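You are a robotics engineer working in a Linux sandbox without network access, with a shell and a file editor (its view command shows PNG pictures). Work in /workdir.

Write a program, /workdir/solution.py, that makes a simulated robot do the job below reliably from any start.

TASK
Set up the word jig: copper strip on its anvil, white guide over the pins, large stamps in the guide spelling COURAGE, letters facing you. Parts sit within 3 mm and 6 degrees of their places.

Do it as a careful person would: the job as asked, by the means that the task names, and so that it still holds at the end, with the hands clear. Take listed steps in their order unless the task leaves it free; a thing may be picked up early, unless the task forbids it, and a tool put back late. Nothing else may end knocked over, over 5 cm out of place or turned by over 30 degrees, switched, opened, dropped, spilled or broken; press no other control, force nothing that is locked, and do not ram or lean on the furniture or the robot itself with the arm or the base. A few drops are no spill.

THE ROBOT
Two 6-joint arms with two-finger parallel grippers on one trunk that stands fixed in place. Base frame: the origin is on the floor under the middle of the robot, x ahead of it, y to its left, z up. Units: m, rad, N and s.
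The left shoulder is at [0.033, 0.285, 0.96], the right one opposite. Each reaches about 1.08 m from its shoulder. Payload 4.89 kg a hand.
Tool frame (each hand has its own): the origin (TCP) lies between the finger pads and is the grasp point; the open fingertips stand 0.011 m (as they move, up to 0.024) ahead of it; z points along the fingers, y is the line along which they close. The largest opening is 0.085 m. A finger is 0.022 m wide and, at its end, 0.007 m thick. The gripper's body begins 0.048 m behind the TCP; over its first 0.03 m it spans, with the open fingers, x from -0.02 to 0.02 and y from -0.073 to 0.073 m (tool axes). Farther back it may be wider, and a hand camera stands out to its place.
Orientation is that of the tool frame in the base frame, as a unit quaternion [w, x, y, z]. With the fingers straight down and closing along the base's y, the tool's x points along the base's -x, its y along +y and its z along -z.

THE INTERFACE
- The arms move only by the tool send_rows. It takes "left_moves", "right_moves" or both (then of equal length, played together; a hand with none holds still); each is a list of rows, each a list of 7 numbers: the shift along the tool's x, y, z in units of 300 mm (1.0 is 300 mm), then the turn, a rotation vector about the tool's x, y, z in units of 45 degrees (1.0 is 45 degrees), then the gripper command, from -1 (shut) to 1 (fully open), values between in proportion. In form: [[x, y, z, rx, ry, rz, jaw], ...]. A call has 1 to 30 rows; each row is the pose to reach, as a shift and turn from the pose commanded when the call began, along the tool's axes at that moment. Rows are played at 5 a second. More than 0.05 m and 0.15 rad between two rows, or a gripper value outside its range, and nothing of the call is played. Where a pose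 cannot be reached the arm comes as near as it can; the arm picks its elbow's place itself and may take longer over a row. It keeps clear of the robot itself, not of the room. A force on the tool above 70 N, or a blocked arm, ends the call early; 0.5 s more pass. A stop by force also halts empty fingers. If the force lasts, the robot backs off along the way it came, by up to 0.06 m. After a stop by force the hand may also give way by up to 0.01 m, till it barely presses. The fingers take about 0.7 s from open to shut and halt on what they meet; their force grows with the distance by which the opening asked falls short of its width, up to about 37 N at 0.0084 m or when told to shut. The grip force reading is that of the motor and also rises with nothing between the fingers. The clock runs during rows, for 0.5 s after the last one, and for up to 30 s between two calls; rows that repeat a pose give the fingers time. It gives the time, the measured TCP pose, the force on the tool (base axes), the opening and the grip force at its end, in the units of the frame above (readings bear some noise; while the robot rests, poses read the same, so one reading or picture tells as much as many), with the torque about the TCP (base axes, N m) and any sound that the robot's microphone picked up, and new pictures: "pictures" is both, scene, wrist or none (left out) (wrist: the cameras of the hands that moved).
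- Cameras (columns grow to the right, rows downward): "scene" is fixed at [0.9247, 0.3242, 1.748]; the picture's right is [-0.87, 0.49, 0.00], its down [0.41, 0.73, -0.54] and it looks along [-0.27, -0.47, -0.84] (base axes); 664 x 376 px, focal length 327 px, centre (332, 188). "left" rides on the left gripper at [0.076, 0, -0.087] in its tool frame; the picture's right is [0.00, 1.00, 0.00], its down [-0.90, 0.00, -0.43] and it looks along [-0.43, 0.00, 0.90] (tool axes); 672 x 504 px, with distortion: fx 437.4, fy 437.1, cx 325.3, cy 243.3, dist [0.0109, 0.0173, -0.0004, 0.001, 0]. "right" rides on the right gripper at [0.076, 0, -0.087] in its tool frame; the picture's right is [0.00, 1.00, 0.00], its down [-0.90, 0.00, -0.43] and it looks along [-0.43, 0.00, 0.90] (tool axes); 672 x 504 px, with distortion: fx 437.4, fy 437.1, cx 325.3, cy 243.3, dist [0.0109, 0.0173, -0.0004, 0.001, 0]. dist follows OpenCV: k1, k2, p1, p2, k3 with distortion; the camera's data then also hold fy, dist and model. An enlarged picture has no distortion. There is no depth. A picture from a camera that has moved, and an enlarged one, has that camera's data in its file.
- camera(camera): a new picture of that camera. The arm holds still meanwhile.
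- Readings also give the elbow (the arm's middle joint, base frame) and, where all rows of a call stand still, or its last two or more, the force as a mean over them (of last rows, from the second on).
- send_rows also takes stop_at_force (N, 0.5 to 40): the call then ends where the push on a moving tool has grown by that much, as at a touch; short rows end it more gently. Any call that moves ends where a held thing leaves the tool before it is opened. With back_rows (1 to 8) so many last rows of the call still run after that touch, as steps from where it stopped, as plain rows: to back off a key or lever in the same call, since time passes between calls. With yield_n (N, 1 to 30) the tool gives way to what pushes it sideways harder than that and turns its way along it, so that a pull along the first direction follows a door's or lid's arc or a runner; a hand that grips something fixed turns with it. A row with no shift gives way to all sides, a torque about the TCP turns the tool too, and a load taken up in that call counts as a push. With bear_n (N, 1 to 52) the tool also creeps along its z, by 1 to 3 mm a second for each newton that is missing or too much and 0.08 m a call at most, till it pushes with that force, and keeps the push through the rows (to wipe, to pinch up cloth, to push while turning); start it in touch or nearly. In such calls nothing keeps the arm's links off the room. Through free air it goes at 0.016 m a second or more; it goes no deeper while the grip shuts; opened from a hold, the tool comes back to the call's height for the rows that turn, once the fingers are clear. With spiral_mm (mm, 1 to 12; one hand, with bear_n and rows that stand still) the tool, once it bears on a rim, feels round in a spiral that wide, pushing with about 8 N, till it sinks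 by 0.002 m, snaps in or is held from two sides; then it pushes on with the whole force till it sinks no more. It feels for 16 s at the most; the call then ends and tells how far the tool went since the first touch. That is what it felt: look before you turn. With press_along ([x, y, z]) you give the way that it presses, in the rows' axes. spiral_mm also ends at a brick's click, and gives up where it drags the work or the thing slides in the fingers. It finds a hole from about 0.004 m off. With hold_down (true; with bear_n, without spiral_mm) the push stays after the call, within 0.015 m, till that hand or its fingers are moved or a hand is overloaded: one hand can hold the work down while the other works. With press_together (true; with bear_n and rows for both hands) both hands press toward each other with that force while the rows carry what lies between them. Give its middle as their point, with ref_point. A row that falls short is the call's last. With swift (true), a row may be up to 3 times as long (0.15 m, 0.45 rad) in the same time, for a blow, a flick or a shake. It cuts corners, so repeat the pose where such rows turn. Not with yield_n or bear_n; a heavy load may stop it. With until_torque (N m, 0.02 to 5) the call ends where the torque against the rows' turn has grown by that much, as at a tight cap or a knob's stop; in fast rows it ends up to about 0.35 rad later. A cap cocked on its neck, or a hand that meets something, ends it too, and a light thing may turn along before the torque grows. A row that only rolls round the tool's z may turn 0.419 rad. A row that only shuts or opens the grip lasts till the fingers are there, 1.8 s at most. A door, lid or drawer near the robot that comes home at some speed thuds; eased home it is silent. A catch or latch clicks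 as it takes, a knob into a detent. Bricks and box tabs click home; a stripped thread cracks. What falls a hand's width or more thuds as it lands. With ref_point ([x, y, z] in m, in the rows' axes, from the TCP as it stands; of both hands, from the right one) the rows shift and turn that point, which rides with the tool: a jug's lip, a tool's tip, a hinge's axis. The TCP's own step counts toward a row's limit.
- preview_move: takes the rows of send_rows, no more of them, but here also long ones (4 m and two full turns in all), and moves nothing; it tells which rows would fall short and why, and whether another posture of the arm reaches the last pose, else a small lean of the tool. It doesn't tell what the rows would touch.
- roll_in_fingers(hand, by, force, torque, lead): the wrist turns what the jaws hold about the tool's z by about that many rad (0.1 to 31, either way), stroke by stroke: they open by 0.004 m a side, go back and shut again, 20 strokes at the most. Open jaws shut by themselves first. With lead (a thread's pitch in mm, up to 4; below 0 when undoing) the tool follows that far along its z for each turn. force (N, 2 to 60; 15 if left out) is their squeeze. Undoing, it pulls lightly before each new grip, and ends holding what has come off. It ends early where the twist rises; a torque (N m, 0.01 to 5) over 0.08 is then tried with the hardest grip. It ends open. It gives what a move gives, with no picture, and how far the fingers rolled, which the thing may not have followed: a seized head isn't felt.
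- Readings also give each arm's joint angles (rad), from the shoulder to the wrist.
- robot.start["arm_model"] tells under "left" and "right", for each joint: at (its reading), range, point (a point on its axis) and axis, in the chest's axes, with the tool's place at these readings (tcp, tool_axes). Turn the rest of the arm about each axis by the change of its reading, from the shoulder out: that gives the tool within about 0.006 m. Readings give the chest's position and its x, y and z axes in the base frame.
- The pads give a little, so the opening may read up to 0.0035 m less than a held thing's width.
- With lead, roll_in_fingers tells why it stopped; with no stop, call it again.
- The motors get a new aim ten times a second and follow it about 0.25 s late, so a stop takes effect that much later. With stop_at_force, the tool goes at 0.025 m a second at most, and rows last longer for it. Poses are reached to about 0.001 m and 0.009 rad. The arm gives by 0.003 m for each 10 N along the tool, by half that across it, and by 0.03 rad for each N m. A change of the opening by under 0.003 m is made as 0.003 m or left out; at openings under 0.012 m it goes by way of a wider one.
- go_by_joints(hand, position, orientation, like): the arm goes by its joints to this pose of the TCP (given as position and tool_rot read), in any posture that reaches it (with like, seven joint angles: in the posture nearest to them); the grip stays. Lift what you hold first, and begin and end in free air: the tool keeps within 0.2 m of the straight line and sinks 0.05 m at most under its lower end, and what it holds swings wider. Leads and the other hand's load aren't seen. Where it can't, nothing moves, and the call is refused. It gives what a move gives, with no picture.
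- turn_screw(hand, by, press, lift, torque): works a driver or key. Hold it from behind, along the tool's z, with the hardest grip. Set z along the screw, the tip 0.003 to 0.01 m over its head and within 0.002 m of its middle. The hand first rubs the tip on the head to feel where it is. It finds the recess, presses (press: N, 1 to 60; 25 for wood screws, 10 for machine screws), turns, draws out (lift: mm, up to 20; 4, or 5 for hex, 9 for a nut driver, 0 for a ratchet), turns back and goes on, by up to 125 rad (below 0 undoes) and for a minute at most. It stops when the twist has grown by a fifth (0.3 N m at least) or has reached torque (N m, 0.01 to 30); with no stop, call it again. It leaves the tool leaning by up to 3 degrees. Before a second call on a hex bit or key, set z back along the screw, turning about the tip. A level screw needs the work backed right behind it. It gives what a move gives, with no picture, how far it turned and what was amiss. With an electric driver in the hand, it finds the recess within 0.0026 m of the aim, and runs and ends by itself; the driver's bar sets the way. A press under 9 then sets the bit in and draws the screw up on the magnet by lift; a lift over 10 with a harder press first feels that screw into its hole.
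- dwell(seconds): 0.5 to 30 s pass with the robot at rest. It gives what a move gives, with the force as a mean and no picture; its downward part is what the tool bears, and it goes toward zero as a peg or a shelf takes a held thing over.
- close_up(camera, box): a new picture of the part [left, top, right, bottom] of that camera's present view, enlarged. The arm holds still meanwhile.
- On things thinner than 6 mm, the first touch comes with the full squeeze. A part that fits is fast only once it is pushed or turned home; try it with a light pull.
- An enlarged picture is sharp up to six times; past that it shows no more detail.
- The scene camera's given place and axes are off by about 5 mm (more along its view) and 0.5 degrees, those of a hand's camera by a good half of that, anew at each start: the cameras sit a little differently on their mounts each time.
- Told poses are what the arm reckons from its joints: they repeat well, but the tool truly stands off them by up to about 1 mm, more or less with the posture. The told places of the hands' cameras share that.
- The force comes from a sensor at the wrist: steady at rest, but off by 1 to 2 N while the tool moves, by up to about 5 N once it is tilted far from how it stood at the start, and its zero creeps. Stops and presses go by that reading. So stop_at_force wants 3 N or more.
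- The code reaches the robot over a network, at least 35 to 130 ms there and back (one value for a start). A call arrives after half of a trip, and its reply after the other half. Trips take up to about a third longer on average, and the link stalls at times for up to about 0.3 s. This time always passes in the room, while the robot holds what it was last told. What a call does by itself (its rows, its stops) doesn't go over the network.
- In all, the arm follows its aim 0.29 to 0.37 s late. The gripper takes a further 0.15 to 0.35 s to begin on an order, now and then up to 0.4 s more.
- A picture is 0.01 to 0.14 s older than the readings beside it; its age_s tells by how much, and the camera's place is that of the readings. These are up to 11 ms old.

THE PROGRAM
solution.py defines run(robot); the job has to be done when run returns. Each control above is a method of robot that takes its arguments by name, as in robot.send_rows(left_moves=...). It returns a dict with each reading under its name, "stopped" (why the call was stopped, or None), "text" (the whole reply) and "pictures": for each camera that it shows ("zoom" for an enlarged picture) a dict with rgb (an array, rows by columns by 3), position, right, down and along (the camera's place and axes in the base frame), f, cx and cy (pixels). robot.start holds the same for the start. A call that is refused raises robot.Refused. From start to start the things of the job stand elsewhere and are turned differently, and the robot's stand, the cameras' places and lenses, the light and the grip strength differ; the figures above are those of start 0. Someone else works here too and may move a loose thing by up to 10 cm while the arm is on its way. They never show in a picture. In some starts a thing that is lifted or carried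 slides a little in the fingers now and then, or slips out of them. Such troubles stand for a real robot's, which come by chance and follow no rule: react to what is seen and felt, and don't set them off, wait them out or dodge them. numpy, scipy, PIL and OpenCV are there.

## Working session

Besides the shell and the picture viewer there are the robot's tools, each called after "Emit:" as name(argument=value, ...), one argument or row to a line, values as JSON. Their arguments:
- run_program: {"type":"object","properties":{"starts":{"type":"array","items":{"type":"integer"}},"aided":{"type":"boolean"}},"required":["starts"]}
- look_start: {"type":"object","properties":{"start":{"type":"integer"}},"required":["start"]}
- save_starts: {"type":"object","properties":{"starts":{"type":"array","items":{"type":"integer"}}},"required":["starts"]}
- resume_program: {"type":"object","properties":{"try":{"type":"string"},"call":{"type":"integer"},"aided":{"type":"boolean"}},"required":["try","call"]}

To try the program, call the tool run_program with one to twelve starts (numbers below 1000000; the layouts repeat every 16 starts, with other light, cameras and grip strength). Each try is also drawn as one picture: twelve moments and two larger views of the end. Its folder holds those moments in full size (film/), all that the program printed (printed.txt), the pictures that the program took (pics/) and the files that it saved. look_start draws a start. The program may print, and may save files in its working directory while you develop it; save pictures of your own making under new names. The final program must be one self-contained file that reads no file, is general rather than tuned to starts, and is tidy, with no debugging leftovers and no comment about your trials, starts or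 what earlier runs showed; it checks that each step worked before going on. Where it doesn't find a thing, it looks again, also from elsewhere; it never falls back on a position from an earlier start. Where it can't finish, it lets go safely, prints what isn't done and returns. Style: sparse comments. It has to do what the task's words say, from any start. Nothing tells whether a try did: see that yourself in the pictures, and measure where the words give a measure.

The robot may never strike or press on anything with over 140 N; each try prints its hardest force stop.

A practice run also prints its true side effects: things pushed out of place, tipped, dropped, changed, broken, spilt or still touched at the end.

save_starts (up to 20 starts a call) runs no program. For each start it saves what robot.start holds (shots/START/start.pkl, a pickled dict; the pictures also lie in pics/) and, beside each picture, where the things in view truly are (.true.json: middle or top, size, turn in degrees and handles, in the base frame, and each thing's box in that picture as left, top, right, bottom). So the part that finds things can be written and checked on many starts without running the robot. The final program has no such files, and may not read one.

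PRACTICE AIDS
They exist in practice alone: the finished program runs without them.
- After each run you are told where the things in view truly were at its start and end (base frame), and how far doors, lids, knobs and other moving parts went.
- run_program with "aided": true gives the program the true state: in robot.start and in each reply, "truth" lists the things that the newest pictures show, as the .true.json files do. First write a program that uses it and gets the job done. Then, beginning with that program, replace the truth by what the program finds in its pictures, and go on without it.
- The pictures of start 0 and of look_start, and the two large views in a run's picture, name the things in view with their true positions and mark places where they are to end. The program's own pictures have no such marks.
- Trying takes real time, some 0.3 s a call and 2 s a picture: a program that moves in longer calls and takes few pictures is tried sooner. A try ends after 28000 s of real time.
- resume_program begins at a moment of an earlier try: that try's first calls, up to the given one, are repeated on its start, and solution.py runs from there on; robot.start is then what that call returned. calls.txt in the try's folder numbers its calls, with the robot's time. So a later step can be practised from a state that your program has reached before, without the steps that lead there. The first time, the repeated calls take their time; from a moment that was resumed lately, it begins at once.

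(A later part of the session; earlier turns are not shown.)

```bash
cd /workdir && wc -l src/*.py && cat dev/build.sh && cat src/c_motion.py
```

```text
  222 src/a_geometry.py
  420 src/b_vision.py
  181 src/c_motion.py
  640 src/d_job.py
 1463 total
#!/bin/bash
# build.sh [final | inject-expression]
cd /workdir; cat src/[a-d]_*.py > solution.py
if [ "$1" != final ]; then python - "$1" "$2" "$3" <<'P'
import sys
open('solution.py','a').write(open('dev/harness.py').read().replace('__INJECT__',sys.argv[1] or 'None').replace('__FROM__',sys.argv[3] or '*').replace('__LEFT__',sys.argv[2] or '-1'))
P
fi
python -m py_compile solution.py && wc -l solution.py


# ---------------------------------------------------------------- moving

WIDE_OPEN, EMPTY = 0.085, 0.005
DOWN = turn(Y * np.pi)
AXIS_TURNS = [pose(rotation=R) for R in Rotation.create_group("O").as_matrix()]
PAD = np.array([(x, 0, -z) for x in range(-10, 11, 2) for z in np.arange(0.5, 30)]) * MM

EYE = np.array([76, 0, -87]) * MM

# In the part's frame: the tool's pose before (T) and after (holding) the squeeze, and its way in (approach).
Grip = namedtuple("Grip", "cost T holding width opening approach touch")


def grips(part):
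    """Ways to take a part as it lies, the soundest first."""
    sides = [i for i, N in enumerate(AXIS_TURNS) if (part.T @ N)[2, 2] > 0.3]
    return sorted((grip for i in sides for grip in grips_from(part.shape, i)), key=lambda grip: grip.cost)


@functools.cache
def grips_from(shape, side):
    """Grips from above once the shape is turned by AXIS_TURNS[side], with the part's length in the camera's view."""
    N, found = AXIS_TURNS[side], []
    half = np.abs(N[:3, :3].T) @ shape.half
    width, height = round(2 * half[0], 4), round(2 * half[2], 4)
    if not EMPTY < width < WIDE_OPEN - 9 * MM:
        return found
    depths = [depth for depth in np.array([2, 4.5, 7, 9, 13, 18]) * MM
              if min(7 * MM, height) <= depth + 1e-6 and depth <= height + 5.5 * MM]
    leans = np.array([0, 10, -10, 20, -20, 30, -30, 38, -38, 45, -45, 55, -55]) * DEG
    offsets = (np.arange(-6, 7) if shape is STRIP else np.arange(-4, 5)) * (0.15 * half[1] + 1.5 * MM)
    rolls = (0, 15, -15) if width == height else (0,)  # a square bar rolls flat against the pads
    for lean, depth, offset in itertools.product(leans, depths, offsets):
        tip = shift(0, offset, half[2] - depth + 11 * MM * abs(np.sin(lean))) @ turn(-X * lean) @ QUARTERS[3] @ DOWN
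        pad = apply(tip, PAD)[:, 1:]
        contact = pad[(np.abs(pad) < half[1:]).all(1)]
        holding = N @ tip @ shift(z=-fingertip(width))
        touch = depth == height  # a sheet on a bare top is caught only by the pads' corners, set down beside it
        sound = len(contact) and abs(lean) > 25 * DEG if touch else len(contact) >= 15
        if not sound or abs(unit(apply(holding, EYE))[shape.half.argmax()]) > 0.92:
            continue
        cost = 50 / max(len(contact), 10) + 5 * MM / depth + (contact[:, 0].mean() / 0.025) ** 2
        for roll, (room, extra) in itertools.product(rolls, ((18 * MM, 0), (9 * MM, 0.6), (5 * MM, 3))):
            before = turn(N[:3, 1] * roll * DEG) @ shift(*N[:3, 2] * (1.5 * bool(roll) + 2.5 * touch) * MM)
            found.append(Grip(cost + extra + 2 * bool(roll), before @ holding, holding, width,
                              min(width + room, WIDE_OPEN), (before @ N)[:3, 2] * (depth + 12 * MM), touch))
    return found


def camera_pose(picture):
    axes = np.transpose([picture[name] for name in ("right", "down", "along")])
    return pose(picture["position"], Rotation.from_matrix(axes).as_matrix())


class Arm:
    def __init__(self, robot, side):
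        self.robot, self.side, self.sign = robot, side, 1 if side == "left" else -1
        self.asked, self.error = WIDE_OPEN, np.eye(4)
        self.held, self.held_width, self.taken_at = None, 0, None
        self.parking = shift(0.45, 0.5 * self.sign, 1.1) @ DOWN
        self.note(robot.start)
        self.told_mount = inv(self.told) @ camera_pose(robot.start["pictures"][side])
        self.mount = Frame(self.told_mount)

        model = robot.start["arm_model"][side]
        chest = pose(robot.start["chest position"], np.transpose(robot.start["chest axes"]))
        self.home, self.limits, points, axes = (np.delete(model[key], 2, 0) for key in ("at", "range", "point", "axis"))
        self.points, self.axes = apply(chest, points), unit(axes @ chest[:3, :3].T)
        self.home_tool = chest @ pose(model["tcp"], np.transpose(model["tool_axes"]))

    @property
    def T(self):
        return self.told @ self.error

    def note(self, reply):
        w, *xyz = reply[self.side + "_tool_rot"]
        self.told = pose(reply[self.side + "_position"], Rotation.from_quat([*xyz, w]).as_matrix())
        self.opening = round(reply[self.side + "_gripper_width"], 4)

    def forward(self, angles):
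        T, points, axes = np.eye(4), [], []
        for point, axis, angle in zip(self.points, self.axes, angles - self.home):
            points.append(apply(T, point))
            axes.append(T[:3, :3] @ axis)
            T = T @ shift(*point) @ turn(axis * angle) @ shift(*-point)
        T = T @ self.home_tool
        return T, np.c_[np.cross(axes, T[:3, 3] - points), axes].T

    def solve(self, target):
        """Joint angles for a tool pose, and the room that they leave, which is negative if it is out of reach."""
        angles = self.home.copy()
        for _ in range(40):
            T, J = self.forward(angles)
            miss = np.r_[target[:3, 3] - T[:3, 3], twist(target @ inv(T))[3:]]
            if np.abs(miss).max() < 1e-3:
                room = min(*(angles - self.limits[:, 0]), *(self.limits[:, 1] - angles), np.sin(angles[4]) - 0.15)
                return angles, room
            step = np.linalg.solve(J.T @ J + 1e-5 * np.eye(6), J.T @ miss)
            angles += step * min(1, 0.4 / np.abs(step).max())
            angles[2], angles[5] = max(angles[2], 0.05), (angles[5] + np.pi) % (2 * np.pi) - np.pi
        return angles, -1

    def reaches(self, target):
        return self.solve(target)[1] > 0.04

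    def strain(self, T):
        """A cost for working at this pose and a little above it, infinite if the arm can't do so with ease."""
        tilt = np.arccos(np.clip(-T[2, 2], -1, 1))
        angles, room = self.solve(shift(z=0.05) @ T) if tilt < 62 * DEG else (None, 0)
        if room < 0.25:
            return np.inf
        return 0.6 * tilt ** 2 + 2 * max(0.8 - angles[2], 0) + 0.03 * angles[5] ** 2 + max(-self.sign * T[1, 3], 0)

    def line(self, A, B, step, splits=2):
        """Poses from A to B; a big turn goes the way that the wrist's range allows."""
        turning = twist(inv(A) @ B)
        if splits and np.linalg.norm(turning[3:]) > 0.1:
            a, b = self.solve(A)[0], self.solve(B)[0]
            if abs(a[5] - b[5]) > 2:
                middle = pose((A[:3, 3] + B[:3, 3]) / 2, self.forward((a + b) / 2)[0][:3, :3])
                return self.line(A, middle, step, splits - 1) + self.line(middle, B, step, splits - 1)
        count = int(max(np.linalg.norm(turning[:3]) / step, np.linalg.norm(turning[3:]) / min(5 * step, 0.12))) + 1
        return [A @ untwist(turning * (i + 1) / count) for i in range(count)]

    def play(self, poses, **options):
        """Plays the poses for as long as the arm keeps up; False if something stopped it."""
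        for first in range(0, len(poses), 20):
            steps = [twist(inv(self.T) @ T) for T in poses[first:first + 20]]
            rows = [[*map(float, step / np.repeat([0.3, np.pi / 4], 3)), 2 * self.asked / WIDE_OPEN - 1]
                    for step in steps]
            reply = self.robot.send_rows(**{self.side + "_moves": rows}, **options)
            self.note(reply)
            if self.held and self.opening < self.held_width - 4.5 * MM:
                lost, self.held = self.held, None
                raise Trouble(f"the {lost.shape.name} slipped out of the fingers")
            if reply["stopped"] or not self.is_at(poses[first + len(rows) - 1], 8 * MM):
                return not reply["stopped"]
        return True

    def is_at(self, target, distance=0.5 * MM):
        away, angle = gap(self.T, target)
        return away < distance and angle < 10 * distance

    def move(self, target, step=0.035):
        for tolerance in (0.5 * MM, 3 * MM, 5 * MM, 5 * MM):
            if self.is_at(target, tolerance):
                return
            if not self.play(self.line(self.T, target, step) + [target]):
                break
        raise Trouble(f"the {self.side} arm didn't get where it was sent")

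    def feel(self, target, force):
        """Goes slowly toward the target; False if something pushed back before it got there."""
        return self.is_at(target) or self.play(self.line(self.T, target, 4 * MM) + [target], stop_at_force=force)

    def set_opening(self, opening):
        self.asked = opening
        self.play([self.T] * 4)

    def squeeze(self, bearing_down):
        options = {"bear_n": 7} if bearing_down else {}
        if options:
            self.play([self.T] * 3, **options)
        self.asked = 0
        self.play([self.T] * 4, **options)

    def view(self, box=(0, 0, 672, 504)):
        picture = self.robot.close_up(camera=self.side, box=[float(edge) for edge in box])["pictures"]["zoom"]
        hand = Body(hand_shape(self.opening), in_hand=True)
        return View(picture, camera_pose(picture) @ inv(self.told_mount), self.mount, hand)

    def calibrate(self, views):
        """Finds the camera's true place on the hand from where it shows the fingers."""
        results = []
        for corner in CORNERS:
            self.mount.T = self.told_mount @ shift(*corner * 5 * MM)
            fit(views, [], {self.mount: looseness(6, 0.3)}, spread=3 * MM, priors={self.mount: self.told_mount})
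            results.append((sum(support([view], view.hand) for view in views), self.mount.T))
        self.mount.T = max(results, key=lambda result: result[0])[1]
```

```bash
cd /workdir && cat src/d_job.py | head -420
```

```text
# ---------------------------------------------------------------- the job

LANE = np.array([(112, 140), (57, 42)]) * MM  # parts travel between jig and racks: y and x of the bends
HANDY = 5  # a plan that costs less than this has room to spare
PERCHES = {STRIP: (9, 22, 37), GUIDE: (9, 25, 45, 62, 76), STAMP: ()}  # mm over the table, where it may lie flat
SINKS = {STRIP: 3 * MM, GUIDE: 18 * MM, STAMP: 13 * MM}  # this near to its seat, a part is guided home


def corners(shape, T):
    return apply(T, CORNERS * shape.half)


def offset(part, seat):
    """How far the part's worst corner is beside or above where the seat has it."""
    turns = QUARTERS[:1] if part.shape is STAMP else QUARTERS[::2]
    apart = np.array([corners(part.shape, part.T) - corners(part.shape, seat @ Q) for Q in turns])
    return np.linalg.norm(np.maximum(apart, (-1, -1, 0)), axis=2).max(1).min()


class Job:
    def __init__(self, robot):
        self.robot = robot
        self.arms = [Arm(robot, side) for side in ("right", "left")]
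        self.table = Body(TABLE, shift(0.75, 0, TABLE_HEIGHT + BOARD.half[2]))
        self.board, self.jig = Body(BOARD), Body(JIG)
        self.fixed, self.parts = [], []
        self.false_leads, self.site, self.setbacks = [], np.zeros(3), 0
        self.chance = np.random.default_rng(0)

    # ------------------------------------------------------------ what is known

    def known(self, without=None):
        return [body for body in self.fixed + self.parts if body is not without and not body.in_hand]

    def obstacles(self, without=None):
        return Obstacles([self.table, *self.known(without)])

    def part(self, shape, letter=None):
        return next((part for part in self.parts if part.shape is shape and part.letter == letter), None)

    def seat(self, shape):
        return self.jig.T @ (STRIP_SEAT if shape is STRIP else GUIDE_SEAT)

    def seated(self, shape):
        return self.part(shape) is not None and offset(self.part(shape), self.seat(shape)) < 2.7 * MM

    def word_seats(self):
        guide = self.seat(GUIDE)
        guide[:2, 3] = self.part(GUIDE).T[:2, 3]
        return [guide @ seat for seat in STAMP_SEATS]

    def own_seat(self, letter):
        return self.word_seats()[WORD.index(letter)]

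    def rack_seats(self):
        return [self.board.T @ seat for seat in RACK_SEATS]

    def stamp_in(self, seat):
        return next((part for part in self.known() if part.shape is STAMP and gap(part.T, seat)[0] < 7 * MM
                     and part.T[2, 2] > 0.98), None)

    def rows(self):
        return [self.rack_seats()[:4], self.rack_seats()[4:]] + ([self.word_seats()] if self.seated(GUIDE) else [])

    def built_in(self, part):
        """Whether the part is in its place with the next one on it."""
        if part.shape is STAMP or not (self.seated(part.shape) and self.seated(GUIDE)):
            return False
        return part.shape is STRIP or any(map(self.stamp_in, self.word_seats()))

    def settle(self, stamp, tolerance):
        """A hole tells the place of a stamp that stands in it better than a picture does."""
        for seat, Q in itertools.product(itertools.chain(*self.rows()), QUARTERS):
            distance, angle = gap(stamp.T, seat @ Q)
            if distance < tolerance and angle < 9 * DEG:
                stamp.T = seat @ Q

    def fallen_stamps(self):
        standing = [self.stamp_in(seat) for seat in itertools.chain(*self.rows())]
        return [part for part in self.parts if part.shape is STAMP and part not in standing]

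    def lacks(self, shape):
        if shape is not STAMP:
            return self.part(shape) is None
        unread = [stamp for stamp in self.fallen_stamps() if stamp.letter is None]
        return sum(self.part(STAMP, letter) is None for letter in WORD) > len(unread)

    def undone(self):
        left = [f"the {shape.name}" for shape in (STRIP, GUIDE) if not self.seated(shape)]
        for letter in WORD:
            stamp = self.part(STAMP, letter)
            if not (stamp and self.seated(GUIDE) and offset(stamp, self.own_seat(letter)) < 3 * MM):
                left.append(letter)
        return left

    # ------------------------------------------------------------ getting about

    def route(self, arm, start, target, margin, lowest=0.0):
        """Both ends of a move, raised just enough for the way between them to be clear."""
        obstacles = self.obstacles()
        moving = [Body(hand_shape(max(arm.opening, arm.asked)))] + ([arm.held] if arm.held else [])
        for level in np.arange(max(min(start[2, 3], target[2, 3]), lowest), 1.3, 4 * MM):
            ends = [shift(z=max(level - T[2, 3], 0)) @ T for T in (start, target)]
            way = itertools.chain(ends, arm.line(*ends, 8 * MM))
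            if all(obstacles.gaps(body.shape, T @ body.T).min() > margin for T in way for body in moving):
                return ends
        raise Trouble("there is no clear way")

    def travel(self, arm, target, opening):
        """Moves an empty hand, over everything, with the other arm out of the way."""
        for other in self.arms:
            if other is not arm and not other.is_at(other.parking, 0.01):
                self.park(other)
        self.fly(arm, target, opening)

    def park(self, arm):
        self.fly(arm, arm.parking, WIDE_OPEN)

    def fly(self, arm, target, opening):
        lowest = self.table.T[2, 3] + 0.13 if gap(arm.T, target)[0] > 0.03 else 0
        arm.move(shift(z=max(lowest - arm.T[2, 3], 0)) @ arm.T, 0.015)
        arm.asked = opening
        start, end = self.route(arm, arm.T, target, 15 * MM, lowest)
        arm.move(start)
        arm.move(end)
        arm.move(target, 0.015)
        if abs(arm.opening - opening) > 3 * MM:
            arm.set_opening(opening)

    def carry(self, arm, goal, optional=False):
        """Brings the held part to a clear height above that pose."""
        start, end = self.route(arm, arm.T, goal @ inv(arm.held.T), 7 * MM)
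        if optional and not arm.reaches(end):
            return
        if not arm.feel(start, 9):
            raise Trouble(f"the {arm.held.shape.name} doesn't come free")
        arm.move(end, 0.02)

    # ------------------------------------------------------------ looking

    def look(self, arm, zoom_on=None):
        """A picture whose pose is corrected by the fixed things in it."""
        view = arm.view()
        if self.fixed:
            marks = self.fixed + ([self.part(GUIDE)] if self.seated(GUIDE) else [])
            fit([view], marks, {view: looseness(0.8, 0.1)}, self.parts, 1.5 * MM)
            arm.error = inv(view.told) @ view.T
        if zoom_on is None:
            return view
        pixels = view.project(apply(inv(view.T @ view.mount.T), zoom_on))
        middle, half = (pixels.min(0) + pixels.max(0)) / 2, np.ptp(pixels, axis=0) / 2 + 20
        half = np.clip(max(half / (4, 3)), 20, 84) * np.array([4, 3])
        middle = np.clip(middle, half, (672, 504) - half)
        close = arm.view([*middle - half, *middle + half])
        close.T = view.T
        return close

    def arm_for(self, point):
        return self.arms[int(point[1] > 0.02)]

    def look_at(self, arm, point, yaw, distance, tilt=0, zoom_on=None):
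        outward = unit((point - arm.points[0]) * (1, 1, 0))
        aimed = turn(Z * yaw * DEG) @ turn(-Y * tilt * DEG) @ DOWN
        for lean, extra in itertools.product((0, 12, 24, 36), (0, 0.05)):
            T = (shift(*point) @ turn(np.cross(outward, Z) * lean * DEG) @ aimed
                 @ shift(*-apply(arm.mount.T, Z * (distance + extra))))
            if np.isfinite(arm.strain(T)) and self.obstacles().gaps(hand_shape(WIDE_OPEN), T).min() > 0.02:
                self.travel(arm, T, WIDE_OPEN)
                return [self.look(arm, zoom_on)]
        return []

    def look_over(self, arm, point, yaws=(0, 85)):
        change = self.chance.uniform(-30, 30) if self.setbacks > 1 else 0
        return [view for yaw in yaws for view in self.look_at(arm, point, change - arm.sign * yaw, 0.33)]

    def look_closely(self, arm, part):
        """Enlarged pictures of a part; of a stamp, two from either end."""
        ends = (np.arctan2(part.T[1, 2], part.T[0, 2]) / DEG + np.array([30, 150, 210, 330]) + 180) % 360 - 180
        aims = [(yaw, 12) for yaw in sorted(ends)] if part.shape is STAMP else [(25 * arm.sign, 0), (-75 * arm.sign, 0)]
        return [view for yaw, tilt in aims
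                for view in self.look_at(arm, part.T[:3, 3], yaw, 0.24, tilt, corners(part.shape, part.T))]

    def find_bench(self):
        """Finds the board and the jig and calibrates the hands' cameras; returns the pictures."""
        for arm in self.arms:
            self.park(arm)
        picture = self.robot.camera(camera="scene")["pictures"]["scene"]
        views = [View(picture, camera_pose(picture), Frame())]
        for yaws in ((0, 85), (-25, 55), (30, 110)):
            top = self.table.T[2, 3] + BOARD.half[2]
            rough = search_flat(views, BOARD, np.eye(4), top, (0.75, 0), (0.3, 0.45), 4 * MM)[0][1]
            views = []
            for arm in self.arms:
                own = self.look_over(arm, apply(rough, np.array([-0.01, 0.13 * arm.sign, 0])), yaws)
                arm.calibrate(own)
                views += own
            if self.fit_bench(views, rough):
                self.table.T = shift(*self.board.T[:3, 3])
                self.fixed, self.site = [self.board, self.jig], self.jig.T[:3, 3]
                return views
        raise Trouble("the jig can't be found")

    def fit_bench(self, views, rough):
        board, jig = self.board, self.jig
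        T = search_flat(views, BOARD, np.eye(4), rough[2, 3] + BOARD.half[2], rough[:2, 3], (0.1, 0.1), 4 * MM)[0][1]
        guesses = [T @ Q @ shift(z=z * MM) for Q in QUARTERS[::2] for z in (-8, 0, 8)]
        best_fit(views, board, guesses, looseness(5, (0, 0, 2)), [], 4 * MM)
        rise = BOARD.half[2] + JIG.half[2]
        top = board.T[2, 3] + rise + JIG.half[2]
        T = search_flat(views, JIG, np.eye(4), top, board.T[:2, 3], (0.1, 0.2), 2 * MM)[0][1]
        best_fit(views, jig, [T], looseness((3, 3, 0), (0, 0, 2)), [board])
        free = {board: looseness(2, (0, 0, 1)), jig: looseness((2, 2, 0), (0, 0, 1))}
        free |= {view: looseness(0.6, 0.1) for view in views} | {arm.mount: looseness(0.5, 0.2) for arm in self.arms}
        for _ in range(2):
            fit(views, [board, jig], free, priors={view: view.told for view in views})
            jig.T[2, 3] = board.T[2, 3] + rise
        return support(views, board, [jig]) > 0.45 and support(views, jig, [board]) > 0.4

    def follow_bench(self, views):
        """The board and the jig are loose: if one has moved, so has what it carries."""
        for body in self.fixed:
            riders = [part for part in self.parts if body is self.jig
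                      and (np.abs((inv(body.T) @ part.T)[:2, 3]) < JIG.half[:2]).all()]
            before = {member: member.T for member in (body, *riders)}
            old = [support(views, member, self.known(member)) for member in before]
            guesses = [body.T]
            if old[0] < 0.35:
                top = body.T[2, 3] + body.shape.half[2]
                found = search_flat(views, body.shape, np.eye(4), top, body.T[:2, 3], (0.12, 0.12), 3 * MM)
                guesses += [T for _, T in found]
            score = best_fit(views, body, guesses, looseness((3, 3, 0), (0, 0, 2)), self.known(body))
            for part in riders:
                part.T = body.T @ inv(before[body]) @ part.T
            if score < 0.4 or sum(support(views, member, self.known(member)) for member in before) < sum(old) + 0.1:
                for member, T in before.items():
                    member.T = T

    def confirm(self, views, part):
        """Refits a part; if the pictures show that it is gone, it is forgotten."""
        others = [body for body in self.fixed + self.parts if body is not part]
        if self.built_in(part) or sum(len(view.visible_edges(part, others)) for view in views) < 50:
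            return True
        before, old = part.T, support(views, part, others)
        guesses = [before @ shift(*unit(part.shape.half) * step * MM) for step in (0, -3, 3, -7, 7)]
        score = best_fit(views, part, guesses, looseness(2, 2), others, 2 * MM, before)
        if score < old + 0.03:
            part.T = before
        if score < 0.42 or not has_its_colour(views, part, others):
            self.parts.remove(part)
        elif part.shape is STAMP:
            read_stamp(views, part, others)
            self.settle(part, 4.5 * MM)
        return part in self.parts

    def inspect(self, seats):
        """Reads which stamps stand in a row of holes."""
        points = np.concatenate([corners(STAMP, seat) for seat in seats])
        middle = points.mean(0) + Z * 0.02
        views = [view for yaw in (-35, 35)
                 for view in self.look_at(self.arm_for(middle), middle, yaw, 0.22, 18, points)]
        if not views:
            return
        before = [self.stamp_in(seat) for seat in seats]
        stamps = [stamp or Body(STAMP, seat) for stamp, seat in zip(before, seats)]
        self.parts = [part for part in self.parts if part not in before]
        others = self.known() + [stamp for stamp in before if stamp]
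        for stamp in stamps:
            stamp.letter = None
            guesses = [stamp.T @ shift(z=z * MM) for z in (0, 4, 9)]
            score = best_fit(views, stamp, guesses, looseness((1, 1, 2), 2), others, 1.5 * MM, stamp.T)
            read_stamp(views, stamp, others)
            self.settle(stamp, 2.5 * MM)
            if score > (0.35 if stamp.letter else 0.55):
                self.parts.append(stamp)

    def find(self, shape, views, middle, span):
        """Searches the pictures for a loose part and takes a closer look at what they offer."""
        return any(self.examine(part) for score, part in self.candidates(shape, views, middle, span)[:3] if score > 0.12)

    def odds(self, points):
        """Loose parts are more likely to be on the board than beside it."""
        beyond = (np.abs(apply(inv(self.board.T), points)) - BOARD.half)[..., :2].max(-1)
        return np.interp(beyond, (0, 0.03), (1, 0.45))

    @staticmethod
    def for_finding(shape, views, others):
        return views if shape is STRIP else [view.without(others) for view in views]

    def candidates(self, shape, views, middle, span):
        others, floor = self.known(), self.table.T[2, 3] - BOARD.half[2]
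        views = self.for_finding(shape, views, others)
        offers = search_tilted(views, shape, floor, middle, span, others, self.odds)
        for height in PERCHES[shape]:
            top = floor + height * MM + 2 * shape.half.min()
            offers += search_flat(views, shape, shape.lying, top, middle, span, 2 * MM, others, self.odds)
        ranked = []
        for score, T in offers:
            part = Body(shape, T)
            score = np.clip(score, 0, 0.6) ** 0.5 * locate(views, part, others, looseness(5, 10))
            score *= 0.6 ** sum(gap(part.T, lead)[0] < 0.015 for lead in self.false_leads)
            if self.obstacles().overlap(shape, part.T) < 5 * MM:
                ranked.append((score * (1 if has_its_colour(views, part, others) else 0.3), part))
        distinct = []
        for score, part in sorted(ranked, key=lambda offer: -offer[0]):
            if all(gap(part.T, other.T)[0] > 0.02 for _, other in distinct):
                distinct.append((score, part))
        return distinct

    def examine(self, part):
        """Looks closely where a part seems to be, and keeps it if it is there."""
        others, lead = self.known(), part.T
        self.parts.append(part)
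        views = self.look_closely(self.arm_for(part.T[:3, 3]), part)
        locate(views, part, others, looseness(3, 8))
        score = support(self.for_finding(part.shape, views, others), part, others)
        if part.shape is STAMP and not read_stamp(views, part, others):
            first = part.T
            best_fit(views, part, [first @ turn(X * np.pi)], looseness(2, 3), others)
            if not read_stamp(views, part, others):
                part.T = first
        alike = part.letter or score > 0.55 and has_its_colour(views, part, others)
        if not alike or self.obstacles(part).overlap(part.shape, part.T) > 3 * MM:
            self.parts.remove(part)
            self.false_leads.append(lead)
        return part in self.parts

    def take_stock(self, views, middle, span):
        """Brings what is known about the parts in this area up to date."""
        for shape in (GUIDE, STRIP):
            if self.lacks(shape) or not self.confirm(views, self.part(shape)):
                self.find(shape, views, middle, span)
        for stamp in self.fallen_stamps():
            self.confirm(views, stamp)
        for seats in self.rows():
            if any((np.abs(seat[:2, 3] - middle) < span).all() for seat in seats):
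                self.inspect(seats)
        while self.lacks(STAMP) and self.find(STAMP, views, middle, span):
            pass

    def look_round(self, point):
        """Looks about this point and, while a part is missing, over the whole bench."""
        point = np.array([*point[:2], self.board.T[2, 3]])
        views = self.look_over(self.arm_for(point), point, (-80, 0, 80, 160))
        self.follow_bench(views)
        self.take_stock(views, point[:2], (0.13, 0.13))
        for ahead, yaws in ((0.0, (-60, 20, 100, 170)), (0.06, (-110, -20, 60, 140))):
            if any(map(self.lacks, (STRIP, GUIDE, STAMP))):
                views = [view for arm in self.arms for view in
                         self.look_over(arm, apply(self.board.T, np.array([ahead, 0.16 * arm.sign, 0])), yaws)]
                self.take_stock(views, self.board.T[:2, 3], (0.22, 0.36))

    # ------------------------------------------------------------ handling

    def plan(self, part, goals, limit=np.inf):
        """The arm, grip and goal, of (cost, pose) pairs, that suit best; None if all cost more than the limit."""
        around, including = self.obstacles(part), self.obstacles()
        strains, best, choice = {}, limit, None

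        def strain(arm, T):
            key = arm.side, np.rint(T[:3] * (20, 20, 20, 25)).astype(int).tobytes()
            if key not in strains:
                strains[key] = arm.strain(T) + self.setbacks * self.chance.random() / 2
            return strains[key]

        for grip in grips(part):
            if grip.cost > best:
                break
            T = part.T @ grip.T
            ways = [(grip.cost + cost + strain(arm, T) + strain(arm, goal @ grip.holding), arm, goal)
                    for arm in self.arms if grip.cost + strain(arm, T) < best for cost, goal in goals]
            ways = sorted((way for way in ways if way[0] < best), key=lambda way: way[0])
            if not ways:
                continue
            taking = (including.crowding(grip.opening, T) + around.crowding(grip.width, T)
                      + including.crowding(grip.opening, part.T @ shift(*grip.approach / 2) @ grip.T))
            for cost, arm, goal in ways:
                if cost + taking < best:
                    cost += taking + sum(around.crowding(grip.width + room, goal @ grip.holding)
                                         for room in (0, 9 * MM))
                    if cost < best:
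                        best, choice = cost, (arm, grip, goal)
        return choice

    def pick(self, arm, part, grip):
        """False if a last look shows the part in a place that wants a new plan."""
        name, before = part.shape.name, part.T
        self.travel(arm, part.T @ shift(*grip.approach) @ grip.T, grip.opening)
        if not self.confirm([self.look(arm)], part):
            raise Trouble(f"the {name} is no longer where it was")
        distance, angle = gap(before, part.T)
        if distance > 3 * MM or angle > 5 * DEG:
            return False
        if grip.touch:
            part.T = levelled(part.T)
        arm.move(part.T @ shift(*grip.approach) @ grip.T)
        target = part.T @ grip.T
        touched = not arm.feel(shift(z=-7 * MM * grip.touch) @ target, 4 if grip.touch else 8)
        if not arm.is_at(target, 3 * MM) and arm.T[2, 3] > target[2, 3]:
            raise Trouble(f"something is in the way of the fingers at the {name}")
        slack = (inv(arm.T) @ target)[:3, 3] * (not grip.touch)
        arm.squeeze(grip.touch and touched)
        if not -3.6 * MM < arm.opening - grip.width < 2 * MM:
            raise Trouble(f"the fingers didn't close on the {name}")
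        part.T, part.in_hand = shift(slack[0], 0, slack[2]) @ inv(grip.holding), True
        arm.held, arm.held_width, arm.taken_at = part, grip.width, arm.T
        return True

    def refit_held(self, arm):
        """Measures how the part sits in the fingers, where it may have slid or turned."""
        part, view = arm.held, self.look(arm)
        clamped = np.abs(part.T[1, :3]).round()
        pad = shift(z=fingertip(arm.opening) - 6 * MM)
        guesses = [shift(x * MM, 0, z * MM) @ pad @ turn(Y * angle * DEG) @ inv(pad) @ part.T
                   for x, z in ((0, 0), (0, 6), (0, -6), (7, 0), (-7, 0)) for angle in (0, -8, 8, -18, 18)]
        if part.shape is GUIDE:
            guesses += [part.T @ shift(y=y * MM) for y in (-18, 18)]
        before, loose = part.T, looseness(3 - 2.6 * clamped, 0.5 + 3.5 * clamped)
        if best_fit([view], part, guesses, loose, self.known(), 2 * MM, before) < 0.35:
```

```bash
cd /workdir && cat src/d_job.py | tail -n +421
```

```text
            part.T = before
        return view

    def lift_guide(self, arm):
        """The guide may hang on a pin, where it binds unless it is level."""
        guide = arm.held
        here = arm.T @ guide.T
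        level = levelled(here)
        if gap(here, level)[1] < 20 * DEG:
            rise = (apply(here, PIN_HOLES) - apply(level, PIN_HOLES))[:, 2].max()
            arm.feel(shift(z=rise) @ level @ inv(guide.T), 9)
        self.carry(arm, arm.T @ guide.T)
        self.refit_held(arm)

    def in_lane(self, T, side, y=None):
        """The pose moved sideways into the lane and, if y is given, along it to there."""
        x, here = (inv(self.jig.T) @ T)[:2, 3]
        y = here if y is None else y
        return shift(*self.jig.T[:3, :2] @ (side * np.interp(abs(y), *LANE) - x, y - here)) @ T

    def follow_lane(self, arm, goal):
        """Carries the held part along the jig till it is abreast of the goal; tells the lane's side."""
        part, here = arm.held, arm.T @ arm.held.T
        (x, start), (_, end) = ((inv(self.jig.T) @ T)[:2, 3] for T in (here, goal))
        side = next((side for side in (1, 0) if x > -0.015 and all(
            np.isfinite(arm.strain(self.in_lane(T, side) @ inv(part.T))) for T in (here, goal))), -0.7)
        if abs(end - start) > 0.07:
            bends = [y for y in np.r_[LANE[0], -LANE[0]] if (y - start) * (end - y) > 0]
            for y in sorted([start, *bends], key=lambda y: abs(y - start)):
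                self.carry(arm, self.in_lane(here, side, y), optional=True)
        return side

    def place(self, arm, goal):
        part, side = arm.held, self.follow_lane(arm, goal)
        for nudge in np.array([0, 0, 2.5, -2.5, 5, -5]) * MM:
            tool = goal @ inv(part.T)
            above = self.route(arm, tool, tool, 7 * MM)[0] @ part.T
            beside = self.in_lane(above, side)
            self.carry(arm, beside if arm.reaches(beside @ inv(part.T)) else above)
            view = self.refit_held(arm)
            if part.shape is GUIDE and gap(goal, self.seat(GUIDE))[0] < MM:
                if not (self.confirm([view], self.part(STRIP)) and self.seated(STRIP)):
                    raise Trouble("the strip has left the anvil")
            if not self.can_place(arm, goal):
                raise Trouble(f"the {part.shape.name} has slid too far in the fingers")
            target = shift(*nudge * unit(np.cross(tool[:3, 1], Z))) @ goal
            self.carry(arm, target)
            arm.feel(shift(z=-3 * MM) @ target @ inv(part.T), 8)
            if (arm.T @ part.T - goal)[2, 3] < SINKS[part.shape]:
                self.let_go(arm)
                part.T = goal
                return
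        raise Trouble(f"the {part.shape.name} doesn't go into its place")

    def can_place(self, arm, goal):
        tool = shift(z=SINKS[arm.held.shape] / 2) @ goal @ inv(arm.held.T)
        return arm.reaches(tool) and np.isfinite(self.obstacles().crowding(arm.opening + 3 * MM, tool))

    def let_go(self, arm):
        part, arm.held = arm.held, None
        if part:
            part.T, part.in_hand = arm.T @ part.T, False
        if arm.asked == 0:
            arm.set_opening(max(arm.opening, EMPTY) + 9 * MM)
        arm.feel(shift(z=0.032) @ arm.T, 20)

    def transfer(self, part, goals, limit=np.inf):
        """Moves a part to one of the goals and looks at it there; False if there is no way to."""
        choice = self.plan(part, goals, limit)
        if choice is None:
            return False
        arm, grip, goal = choice
        try:
            if not self.pick(arm, part, grip):
                return True
            if part.shape is GUIDE:
                self.lift_guide(arm)
            self.place(arm, goal)
        finally:
            self.site = arm.T[:3, 3]
        if not self.confirm(self.look_closely(arm, part) if part.shape is STRIP else [self.look(arm)], part):
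            raise Trouble(f"the {part.shape.name} isn't where it was put")
        return True

    def free_holes(self, near):
        seats = [seat for seat in self.rack_seats() if not self.stamp_in(seat)]
        return sorted(seats, key=lambda seat: gap(seat, near)[0])

    def free_spots(self, shape, near):
        """Poses in which a part may be laid down on the board with room around it, nearest first."""
        if shape is STRIP:
            return [self.board.T @ STRIP_RESTS @ Q for Q in QUARTERS[::2]]
        height = BOARD.half[2] + np.abs(shape.lying[2, :3]) @ shape.half
        spots = [self.board.T @ shift(x * MM, y * MM, height) @ turn(Z * yaw * DEG) @ shape.lying
                 for x in (-45, 10, 55) for y in range(-200, 201, 50) for yaw in range(0, 360, 90)]
        obstacles = Obstacles([body for body in self.known() if gap(body.T, near)[0] > 0])
        roomy = [T for T in spots if obstacles.gaps(shape, T)[1:].min() > 14 * MM
                 and (np.abs(corners(shape, inv(self.board.T) @ T)[:, :2]) < BOARD.half[:2]).all()]
        return sorted(roomy, key=lambda T: gap(T, near)[0])

    def stand_up(self, stamp):
        """Stands a stamp in a rack or in its own hole, by way of a handier place on the board if that is safer."""
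        upright = [seat @ Q for seat in self.free_holes(stamp.T)[:3] for Q in QUARTERS]
        goals = [(gap(T, stamp.T)[0] + (0.2 * gap(T, self.jig.T)[1] if stamp.letter else 0), T) for T in upright]
        if stamp not in self.fallen_stamps():
            goals = [(cost, T) for cost, T in goals if gap(T, stamp.T)[1] > 1 or gap(T, self.jig.T)[1] < 1]
        elif stamp.letter and self.seated(GUIDE) and not self.stamp_in(self.own_seat(stamp.letter)):
            goals.append((-0.7, self.own_seat(stamp.letter)))
        if not (self.transfer(stamp, goals, HANDY + 0.5 * (1 + self.setbacks))
                or self.transfer(stamp, self.handy_spots(stamp, upright)) or self.transfer(stamp, goals)):
            raise Trouble("there is no way to take a stamp")
        for seats in self.rows():
            if stamp in map(self.stamp_in, seats):
                self.inspect(seats)

    def handy_spots(self, stamp, holes):
        """Goals on the board from which the stamp is easily stood in one of these holes."""
        here, handy = stamp.T, []
        for stamp.T in self.free_spots(STAMP, here):
            if len(handy) < 4 and abs(stamp.T[0, 2]) < 0.5 and self.plan(stamp, [(0, T) for T in holes], HANDY):
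                handy.append(stamp.T)
        stamp.T = here
        return [(0, T @ Q) for T in handy for Q in QUARTERS]

    def put_on_jig(self, shape):
        part = self.part(shape)
        if not self.transfer(part, [(0, self.seat(shape) @ Q) for Q in QUARTERS[::2]]):
            self.put_aside(part)

    def put_aside(self, part):
        spots = [T for T in self.free_spots(part.shape, part.T) if offset(part, T) > 0.01]
        if not self.transfer(part, [(0, T) for T in spots[:4]]):
            raise Trouble(f"there is no way to take the {part.shape.name}")

    def guide_is_in_the_way(self):
        guide, strip = self.part(GUIDE), self.part(STRIP)
        places = [self.seat(STRIP)] + ([strip.T] if strip else [])
        return guide and any(Obstacles([guide]).gaps(STRIP, shift(z=z) @ T).min() < 3 * MM
                             for T in places for z in (0, 0.02, 0.04))

    def step(self):
        if not self.seated(STRIP) and self.guide_is_in_the_way():
            return self.put_aside(self.part(GUIDE))
        for shape in (STRIP, GUIDE):
            if self.lacks(shape):
                raise Trouble(f"the {shape.name} isn't in sight")
            if not self.seated(shape):
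                return self.put_on_jig(shape)
        letter = self.undone()[0]
        stamp, seat = self.part(STAMP, letter), self.own_seat(letter)
        strays = self.fallen_stamps() + [other for other in [self.stamp_in(seat)] if other not in (None, stamp)]
        if strays:
            self.stand_up(strays[0])
        elif stamp is None:
            raise Trouble(f"the stamp {letter} isn't in sight")
        elif not self.transfer(stamp, [(0, seat)]):
            self.stand_up(stamp)

    def set_down(self, arm):
        """Puts the held part in a free hole or on a free spot."""
        part, here = arm.held, arm.T @ arm.held.T
        goals = self.free_spots(part.shape, here)
        if part.shape is STAMP:
            goals = [T @ Q for T in self.free_holes(here) + goals for Q in QUARTERS]
        goals.sort(key=lambda T: round(gap(T, here)[1]))
        for goal in goals:
            if self.can_place(arm, goal) and np.isfinite(arm.strain(goal @ inv(part.T))):
                return self.place(arm, goal)

    def take_back(self, arm):
        self.carry(arm, arm.taken_at @ arm.held.T)
        arm.feel(arm.taken_at, 5)

    def empty_hands(self):
        for arm in self.arms:
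            for attempt in (self.set_down, self.take_back):
                with contextlib.suppress(Trouble):
                    if arm.held:
                        attempt(arm)
            if arm.asked == 0:
                self.let_go(arm)
        self.parts = [part for part in self.parts if not part.in_hand]

    def work(self):
        unsure = False
        for _ in range(90):
            try:
                if not self.fixed:
                    self.take_stock(self.find_bench(), self.board.T[:2, 3], (0.22, 0.36))
                elif unsure:
                    self.look_round(self.site)
                unsure, left = False, len(self.undone())
                if left:
                    self.step()
                if len(self.undone()) < left:
                    self.setbacks = 0
                if not self.undone():
                    self.inspect(self.word_seats())
                    if not self.undone():
                        return
            except Trouble as trouble:
                print(f"Setback: {trouble}.")
                unsure, self.setbacks = True, self.setbacks + 1
                self.empty_hands()
                if self.setbacks > 11:
                    return


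def run(robot):
    job = Job(robot)
    try:
        job.work()
    except (Trouble, robot.Refused) as trouble:
        print(f"Stopped: {trouble}.")
        job.empty_hands()
    for arm in job.arms:
        with contextlib.suppress(Trouble):
            job.park(arm)
    left = job.undone()
    print(f"Not in place: {', '.join(left)}." if left else f"The jig is set up for {WORD}.")
```

```bash
cd /workdir && cat src/a_geometry.py
```

```text
"""Sets up the word jig: strip on the anvil, guide over the pins, stamps spelling the word."""
import contextlib
import copy
import functools
import itertools
from collections import namedtuple

import cv2
import numpy as np
from scipy.spatial.transform import Rotation

WORD = "COURAGE"
MM = 0.001
DEG = np.pi / 180
X, Y, Z = np.eye(3)
TABLE_HEIGHT = 0.8


class Trouble(Exception):
    """A step did not work."""


# ---------------------------------------------------------------- poses, as 4 x 4 matrices

def pose(position=(0, 0, 0), rotation=np.eye(3)):
    T = np.eye(4)
    T[:3, :3], T[:3, 3] = rotation, position
    return T


def shift(x=0.0, y=0.0, z=0.0):
    return pose((x, y, z))


def turn(vector):
    return pose(rotation=cv2.Rodrigues(np.asarray(vector, float))[0])


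def inv(T):
    return pose(-T[:3, :3].T @ T[:3, 3], T[:3, :3].T)


def apply(T, points):
    return points @ T[:3, :3].T + T[:3, 3]


def twist(T):
    return np.r_[T[:3, 3], Rotation.from_matrix(T[:3, :3]).as_rotvec()]


def untwist(step):
    return shift(*step[:3]) @ turn(step[3:])


def gap(A, B):
    """Distance and angle between two poses."""
    step = twist(inv(A) @ B)
    return np.linalg.norm(step[:3]), np.linalg.norm(step[3:])


def unit(v):
    return v / np.linalg.norm(v, axis=-1, keepdims=True)


def levelled(T):
    """The pose with the axis that is nearest to upright made upright."""
    up = T[:3, np.abs(T[2, :3]).argmax()]
    return pose(T[:3, 3], turn(np.cross(up * np.sign(up[2]), Z))[:3, :3] @ T[:3, :3])


CORNERS = np.array(list(itertools.product((-1, 1), repeat=3)))
QUARTERS = [turn(Z * k * np.pi / 2) for k in range(4)]


# ---------------------------------------------------------------- shapes of the things, in mm

def rectangle(x, y, z, hx, hy):
    return np.array([(x - hx, y - hy, z), (x + hx, y - hy, z), (x + hx, y + hy, z), (x - hx, y + hy, z)], float)


def circle(x, y, z, radius):
    return np.array([(x + radius * np.cos(a), y + radius * np.sin(a), z) for a in np.arange(0, 360, 30) * DEG])


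class Shape:
    """Edges, to find a thing in a picture, and boxes, for what it hides and blocks."""

    def __init__(self, name, spacing, colour=None, rolls=(), lying=np.eye(4)):
        self.name, self.spacing = name, spacing
        self.rolls = rolls  # about its length, in degrees: first guesses at how it lies
        self.lying = lying  # the turn that lays it flat along y
        self.colour = colour  # of r, g and b: greater on the thing than around it
        self.samples = np.zeros((0, 4, 3))  # point, direction, normals of the two faces
        self.boxes = np.zeros((0, 2, 3))  # centre, half size

    @property
    def half(self):
        return self.boxes[0, 1]

    def edge(self, a, b, face, other_face=None):
        a, b = np.asarray(a, float), np.asarray(b, float)
        count = max(1, round(np.linalg.norm(b - a) / self.spacing))
        faces = [face, face if other_face is None else other_face]
        rows = [[(a + (b - a) * (i + 0.5) / count) * MM, unit(b - a), *faces] for i in range(count)]
        self.samples = np.concatenate([self.samples, rows])

    def outline(self, ring):
        for a, b in zip(ring, np.roll(ring, -1, 0)):
            self.edge(a, b, Z)

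    def loft(self, *rings):
        """A solid through rectangles that are given from the bottom up."""
        sides = [unit(np.cross(np.roll(low, -1, 0) - low, high - low)) for low, high in zip(rings, rings[1:])]
        faces = [[-Z] * 4, *sides, [Z] * 4]
        for (k, ring), i in itertools.product(enumerate(rings), range(4)):
            self.edge(ring[i], ring[(i + 1) % 4], faces[k][i], faces[k + 1][i])
            if k:
                self.edge(rings[k - 1][i], ring[i], faces[k][i], faces[k][i - 1])

    def box(self, x, y, z):
        ends = np.array([x, y, z]) * MM
        self.boxes = np.concatenate([self.boxes, [[ends.mean(1), np.ptp(ends, axis=1) / 2]]])
        return self

    def block(self, x, y, z):
        self.loft(*[rectangle(np.mean(x), np.mean(y), h, np.ptp(x) / 2, np.ptp(y) / 2) for h in z])
        return self.box(x, y, z)


GUIDE_HOLES = [54 - 18 * i for i in range(7)]
PIN_HOLES = np.array([(0, -94, 0), (0, 94, 0)]) * MM
RACK_HOLES = (-48, -16, 16, 48)
RACK_SEATS = [shift(45 * MM, (rack + hole) * MM, 42 * MM) for rack in (-208, 208) for hole in RACK_HOLES]
STRIP_RESTS = shift(-45 * MM, -208 * MM, 17.5 * MM)
STRIP_SEAT, GUIDE_SEAT = shift(z=21 * MM), shift(z=40 * MM)
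STAMP_SEATS = [shift(0, y * MM, 19.5 * MM) for y in GUIDE_HOLES]

TABLE = Shape("table", 0).box((-400, 900), (-900, 900), (-100, -4.5))
BOARD = Shape("board", 4, lambda r, g, b: b / r).block((-95, 95), (-290, 290), (-4.5, 4.5))
JIG = Shape("jig", 3, lambda r, g, b: r + g).block((-29.5, 29.5), (-108, 108), (-8, 8))
STRIP = Shape("strip", 2, lambda r, g, b: (r / g) ** 2, (0, -35, 35)).box((-6.35, 6.35), (-76, 76), (-1, 1))
GUIDE = Shape("guide", 3, lambda r, g, b: b, (0, -25, 25, -90, 90)).block((-15, 15), (-106, 106), (-12, 12))
STAMP = Shape("stamp", 1.5, None, (0, -30, 30), turn(X * np.pi / 2)).box((-5, 5), (-5, 5), (-37.5, 37.5))
MIDDLES = {GUIDE: Shape("guide between its pin holes", 0).box((-15, 15), (-85, 85), (-12, 12)),
           STAMP: Shape("stamp less the ends, which may be in a hole", 0).box((-5, 5), (-5, 5), (-26, 26))}


def add_details():
    JIG.block((-5.25, 5.25), (-76, 76), (8, 20))
    STAMP.loft(*[rectangle(0, 0, z, half, half) for z, half in ((-37.5, 2.8), (-30.5, 4.85), (37.4, 4.85))])
    end = np.array([(np.copysign(2.35, np.cos(a)) + 4 * np.cos(a), 72 + 4 * np.sin(a), 1)
                    for a in np.linspace(0, np.pi, 14)])
    STRIP.outline(np.concatenate([end, end * (-1, -1, 1)]))
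    for y in GUIDE_HOLES:
        GUIDE.outline(rectangle(0, y, 12, 6, 6))
    for side in (-1, 1):
        rack, rest, pin = 208 * side, 54.7 * side - 208, 94 * side
        BOARD.block((31, 59), (rack - 66, rack + 66), (4.5, 27))
        for hole in RACK_HOLES:
            BOARD.outline(rectangle(45, rack + hole, 27, 6, 6))
        BOARD.block((-60, -30), (rest - 4, rest + 4), (4.5, 16.5))
        JIG.box((-10.5, 10.5), (79 * side, 82 * side), (8, 26))
        for wall in ((-10.5, -8), (8, 10.5)):
            JIG.box(wall, (61.5 * side, 82 * side), (8, 26))
        JIG.box((-8, 8), (pin - 8, pin + 8), (8, 28)).box((-4, 4), (pin - 4, pin + 4), (28, 59))
        GUIDE.outline(circle(0, pin, 12, 5))


add_details()


def fingertip(opening):
    """How far the fingertips stand ahead of the TCP."""
    return np.sqrt(0.0575 ** 2 - (opening / 2 - 0.0055) ** 2) - 0.033


@functools.cache
def hand_shape(opening):
    inner, tip = opening / 2 / MM, fingertip(opening) / MM
    heel = tip - 37.5
    hand = Shape("hand", 1.5).box((-40, 40), (-45, 45), (-250, -78))
    hand.box((40, 105), (-25, 25), (-130, -72)).box((-60, -40), (-18, 18), (-122, -82))
    hand.box((-20, 20), (-60 - 0.35 * inner, 60 + 0.35 * inner), (-92, -50))
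    for side in (-1, 1):
        face, rubber, back = side * inner, side * (inner + 1.7), side * (inner + 7)
        for y in (face, rubber, back):
            hand.edge((11, y, heel), (11, y, tip - 3), X)
        hand.edge((11, face, heel), (11, back, heel), X)
        hand.edge((10.2, face, tip - 0.8), (10.2, back, tip - 0.8), X)
        hand.edge((-8, face, tip), (8, face, tip), -side * Y)
        hand.edge((-11, face, heel), (-11, face, tip - 3), -side * Y)
        hand.edge((-11, face, heel), (11, face, heel), -side * Y)
        hand.box((-10.8, 10.8), (face, back), (heel, tip - 0.5))
        hand.box((-8, 8), (back, side * (inner + 14)), (heel, tip - 7))
        hand.box((-20, 20), (side * (inner + 3), side * (inner + 34)), (-60, heel - 4))
    return hand


class Obstacles:
    def __init__(self, bodies):
        self.centres = np.concatenate([apply(body.T, body.shape.boxes[:, 0]) for body in bodies])
        self.halves = np.concatenate([body.shape.boxes[:, 1] for body in bodies])
        self.axes = np.array([body.T[:3, :3].T for body in bodies for _ in body.shape.boxes])

    def gaps(self, shape, T):
        """The gap between each box of the shape and each obstacle, by separating axes."""
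        own = np.broadcast_to(T[:3, :3].T, self.axes.shape)
        crossed = unit(np.cross(own[:, :, None], self.axes[:, None]).reshape(-1, 9, 3) + 1e-9)
        tests = np.concatenate([own, self.axes, crossed], 1)
        theirs = np.abs(tests @ self.axes.transpose(0, 2, 1)) @ self.halves[..., None]
        ours = np.abs(tests @ T[:3, :3]) @ shape.boxes[:, 1].T
        apart = np.abs(tests @ (apply(T, shape.boxes[:, 0]).T - self.centres[..., None]))
        return (apart - theirs - ours).max(1)

    def overlap(self, shape, T):
        """How deep a part in this pose would lie in other things."""
        return -self.gaps(MIDDLES.get(shape, shape), T).min()

    def crowding(self, opening, T):
        """A cost for a hand that is close to things, infinite if it meets them."""
        gaps = self.gaps(hand_shape(opening), T)
        return np.inf if gaps.min() < 0.2 * MM else 0.6 * np.square(np.maximum(1 - gaps / (5 * MM), 0)).sum()
```

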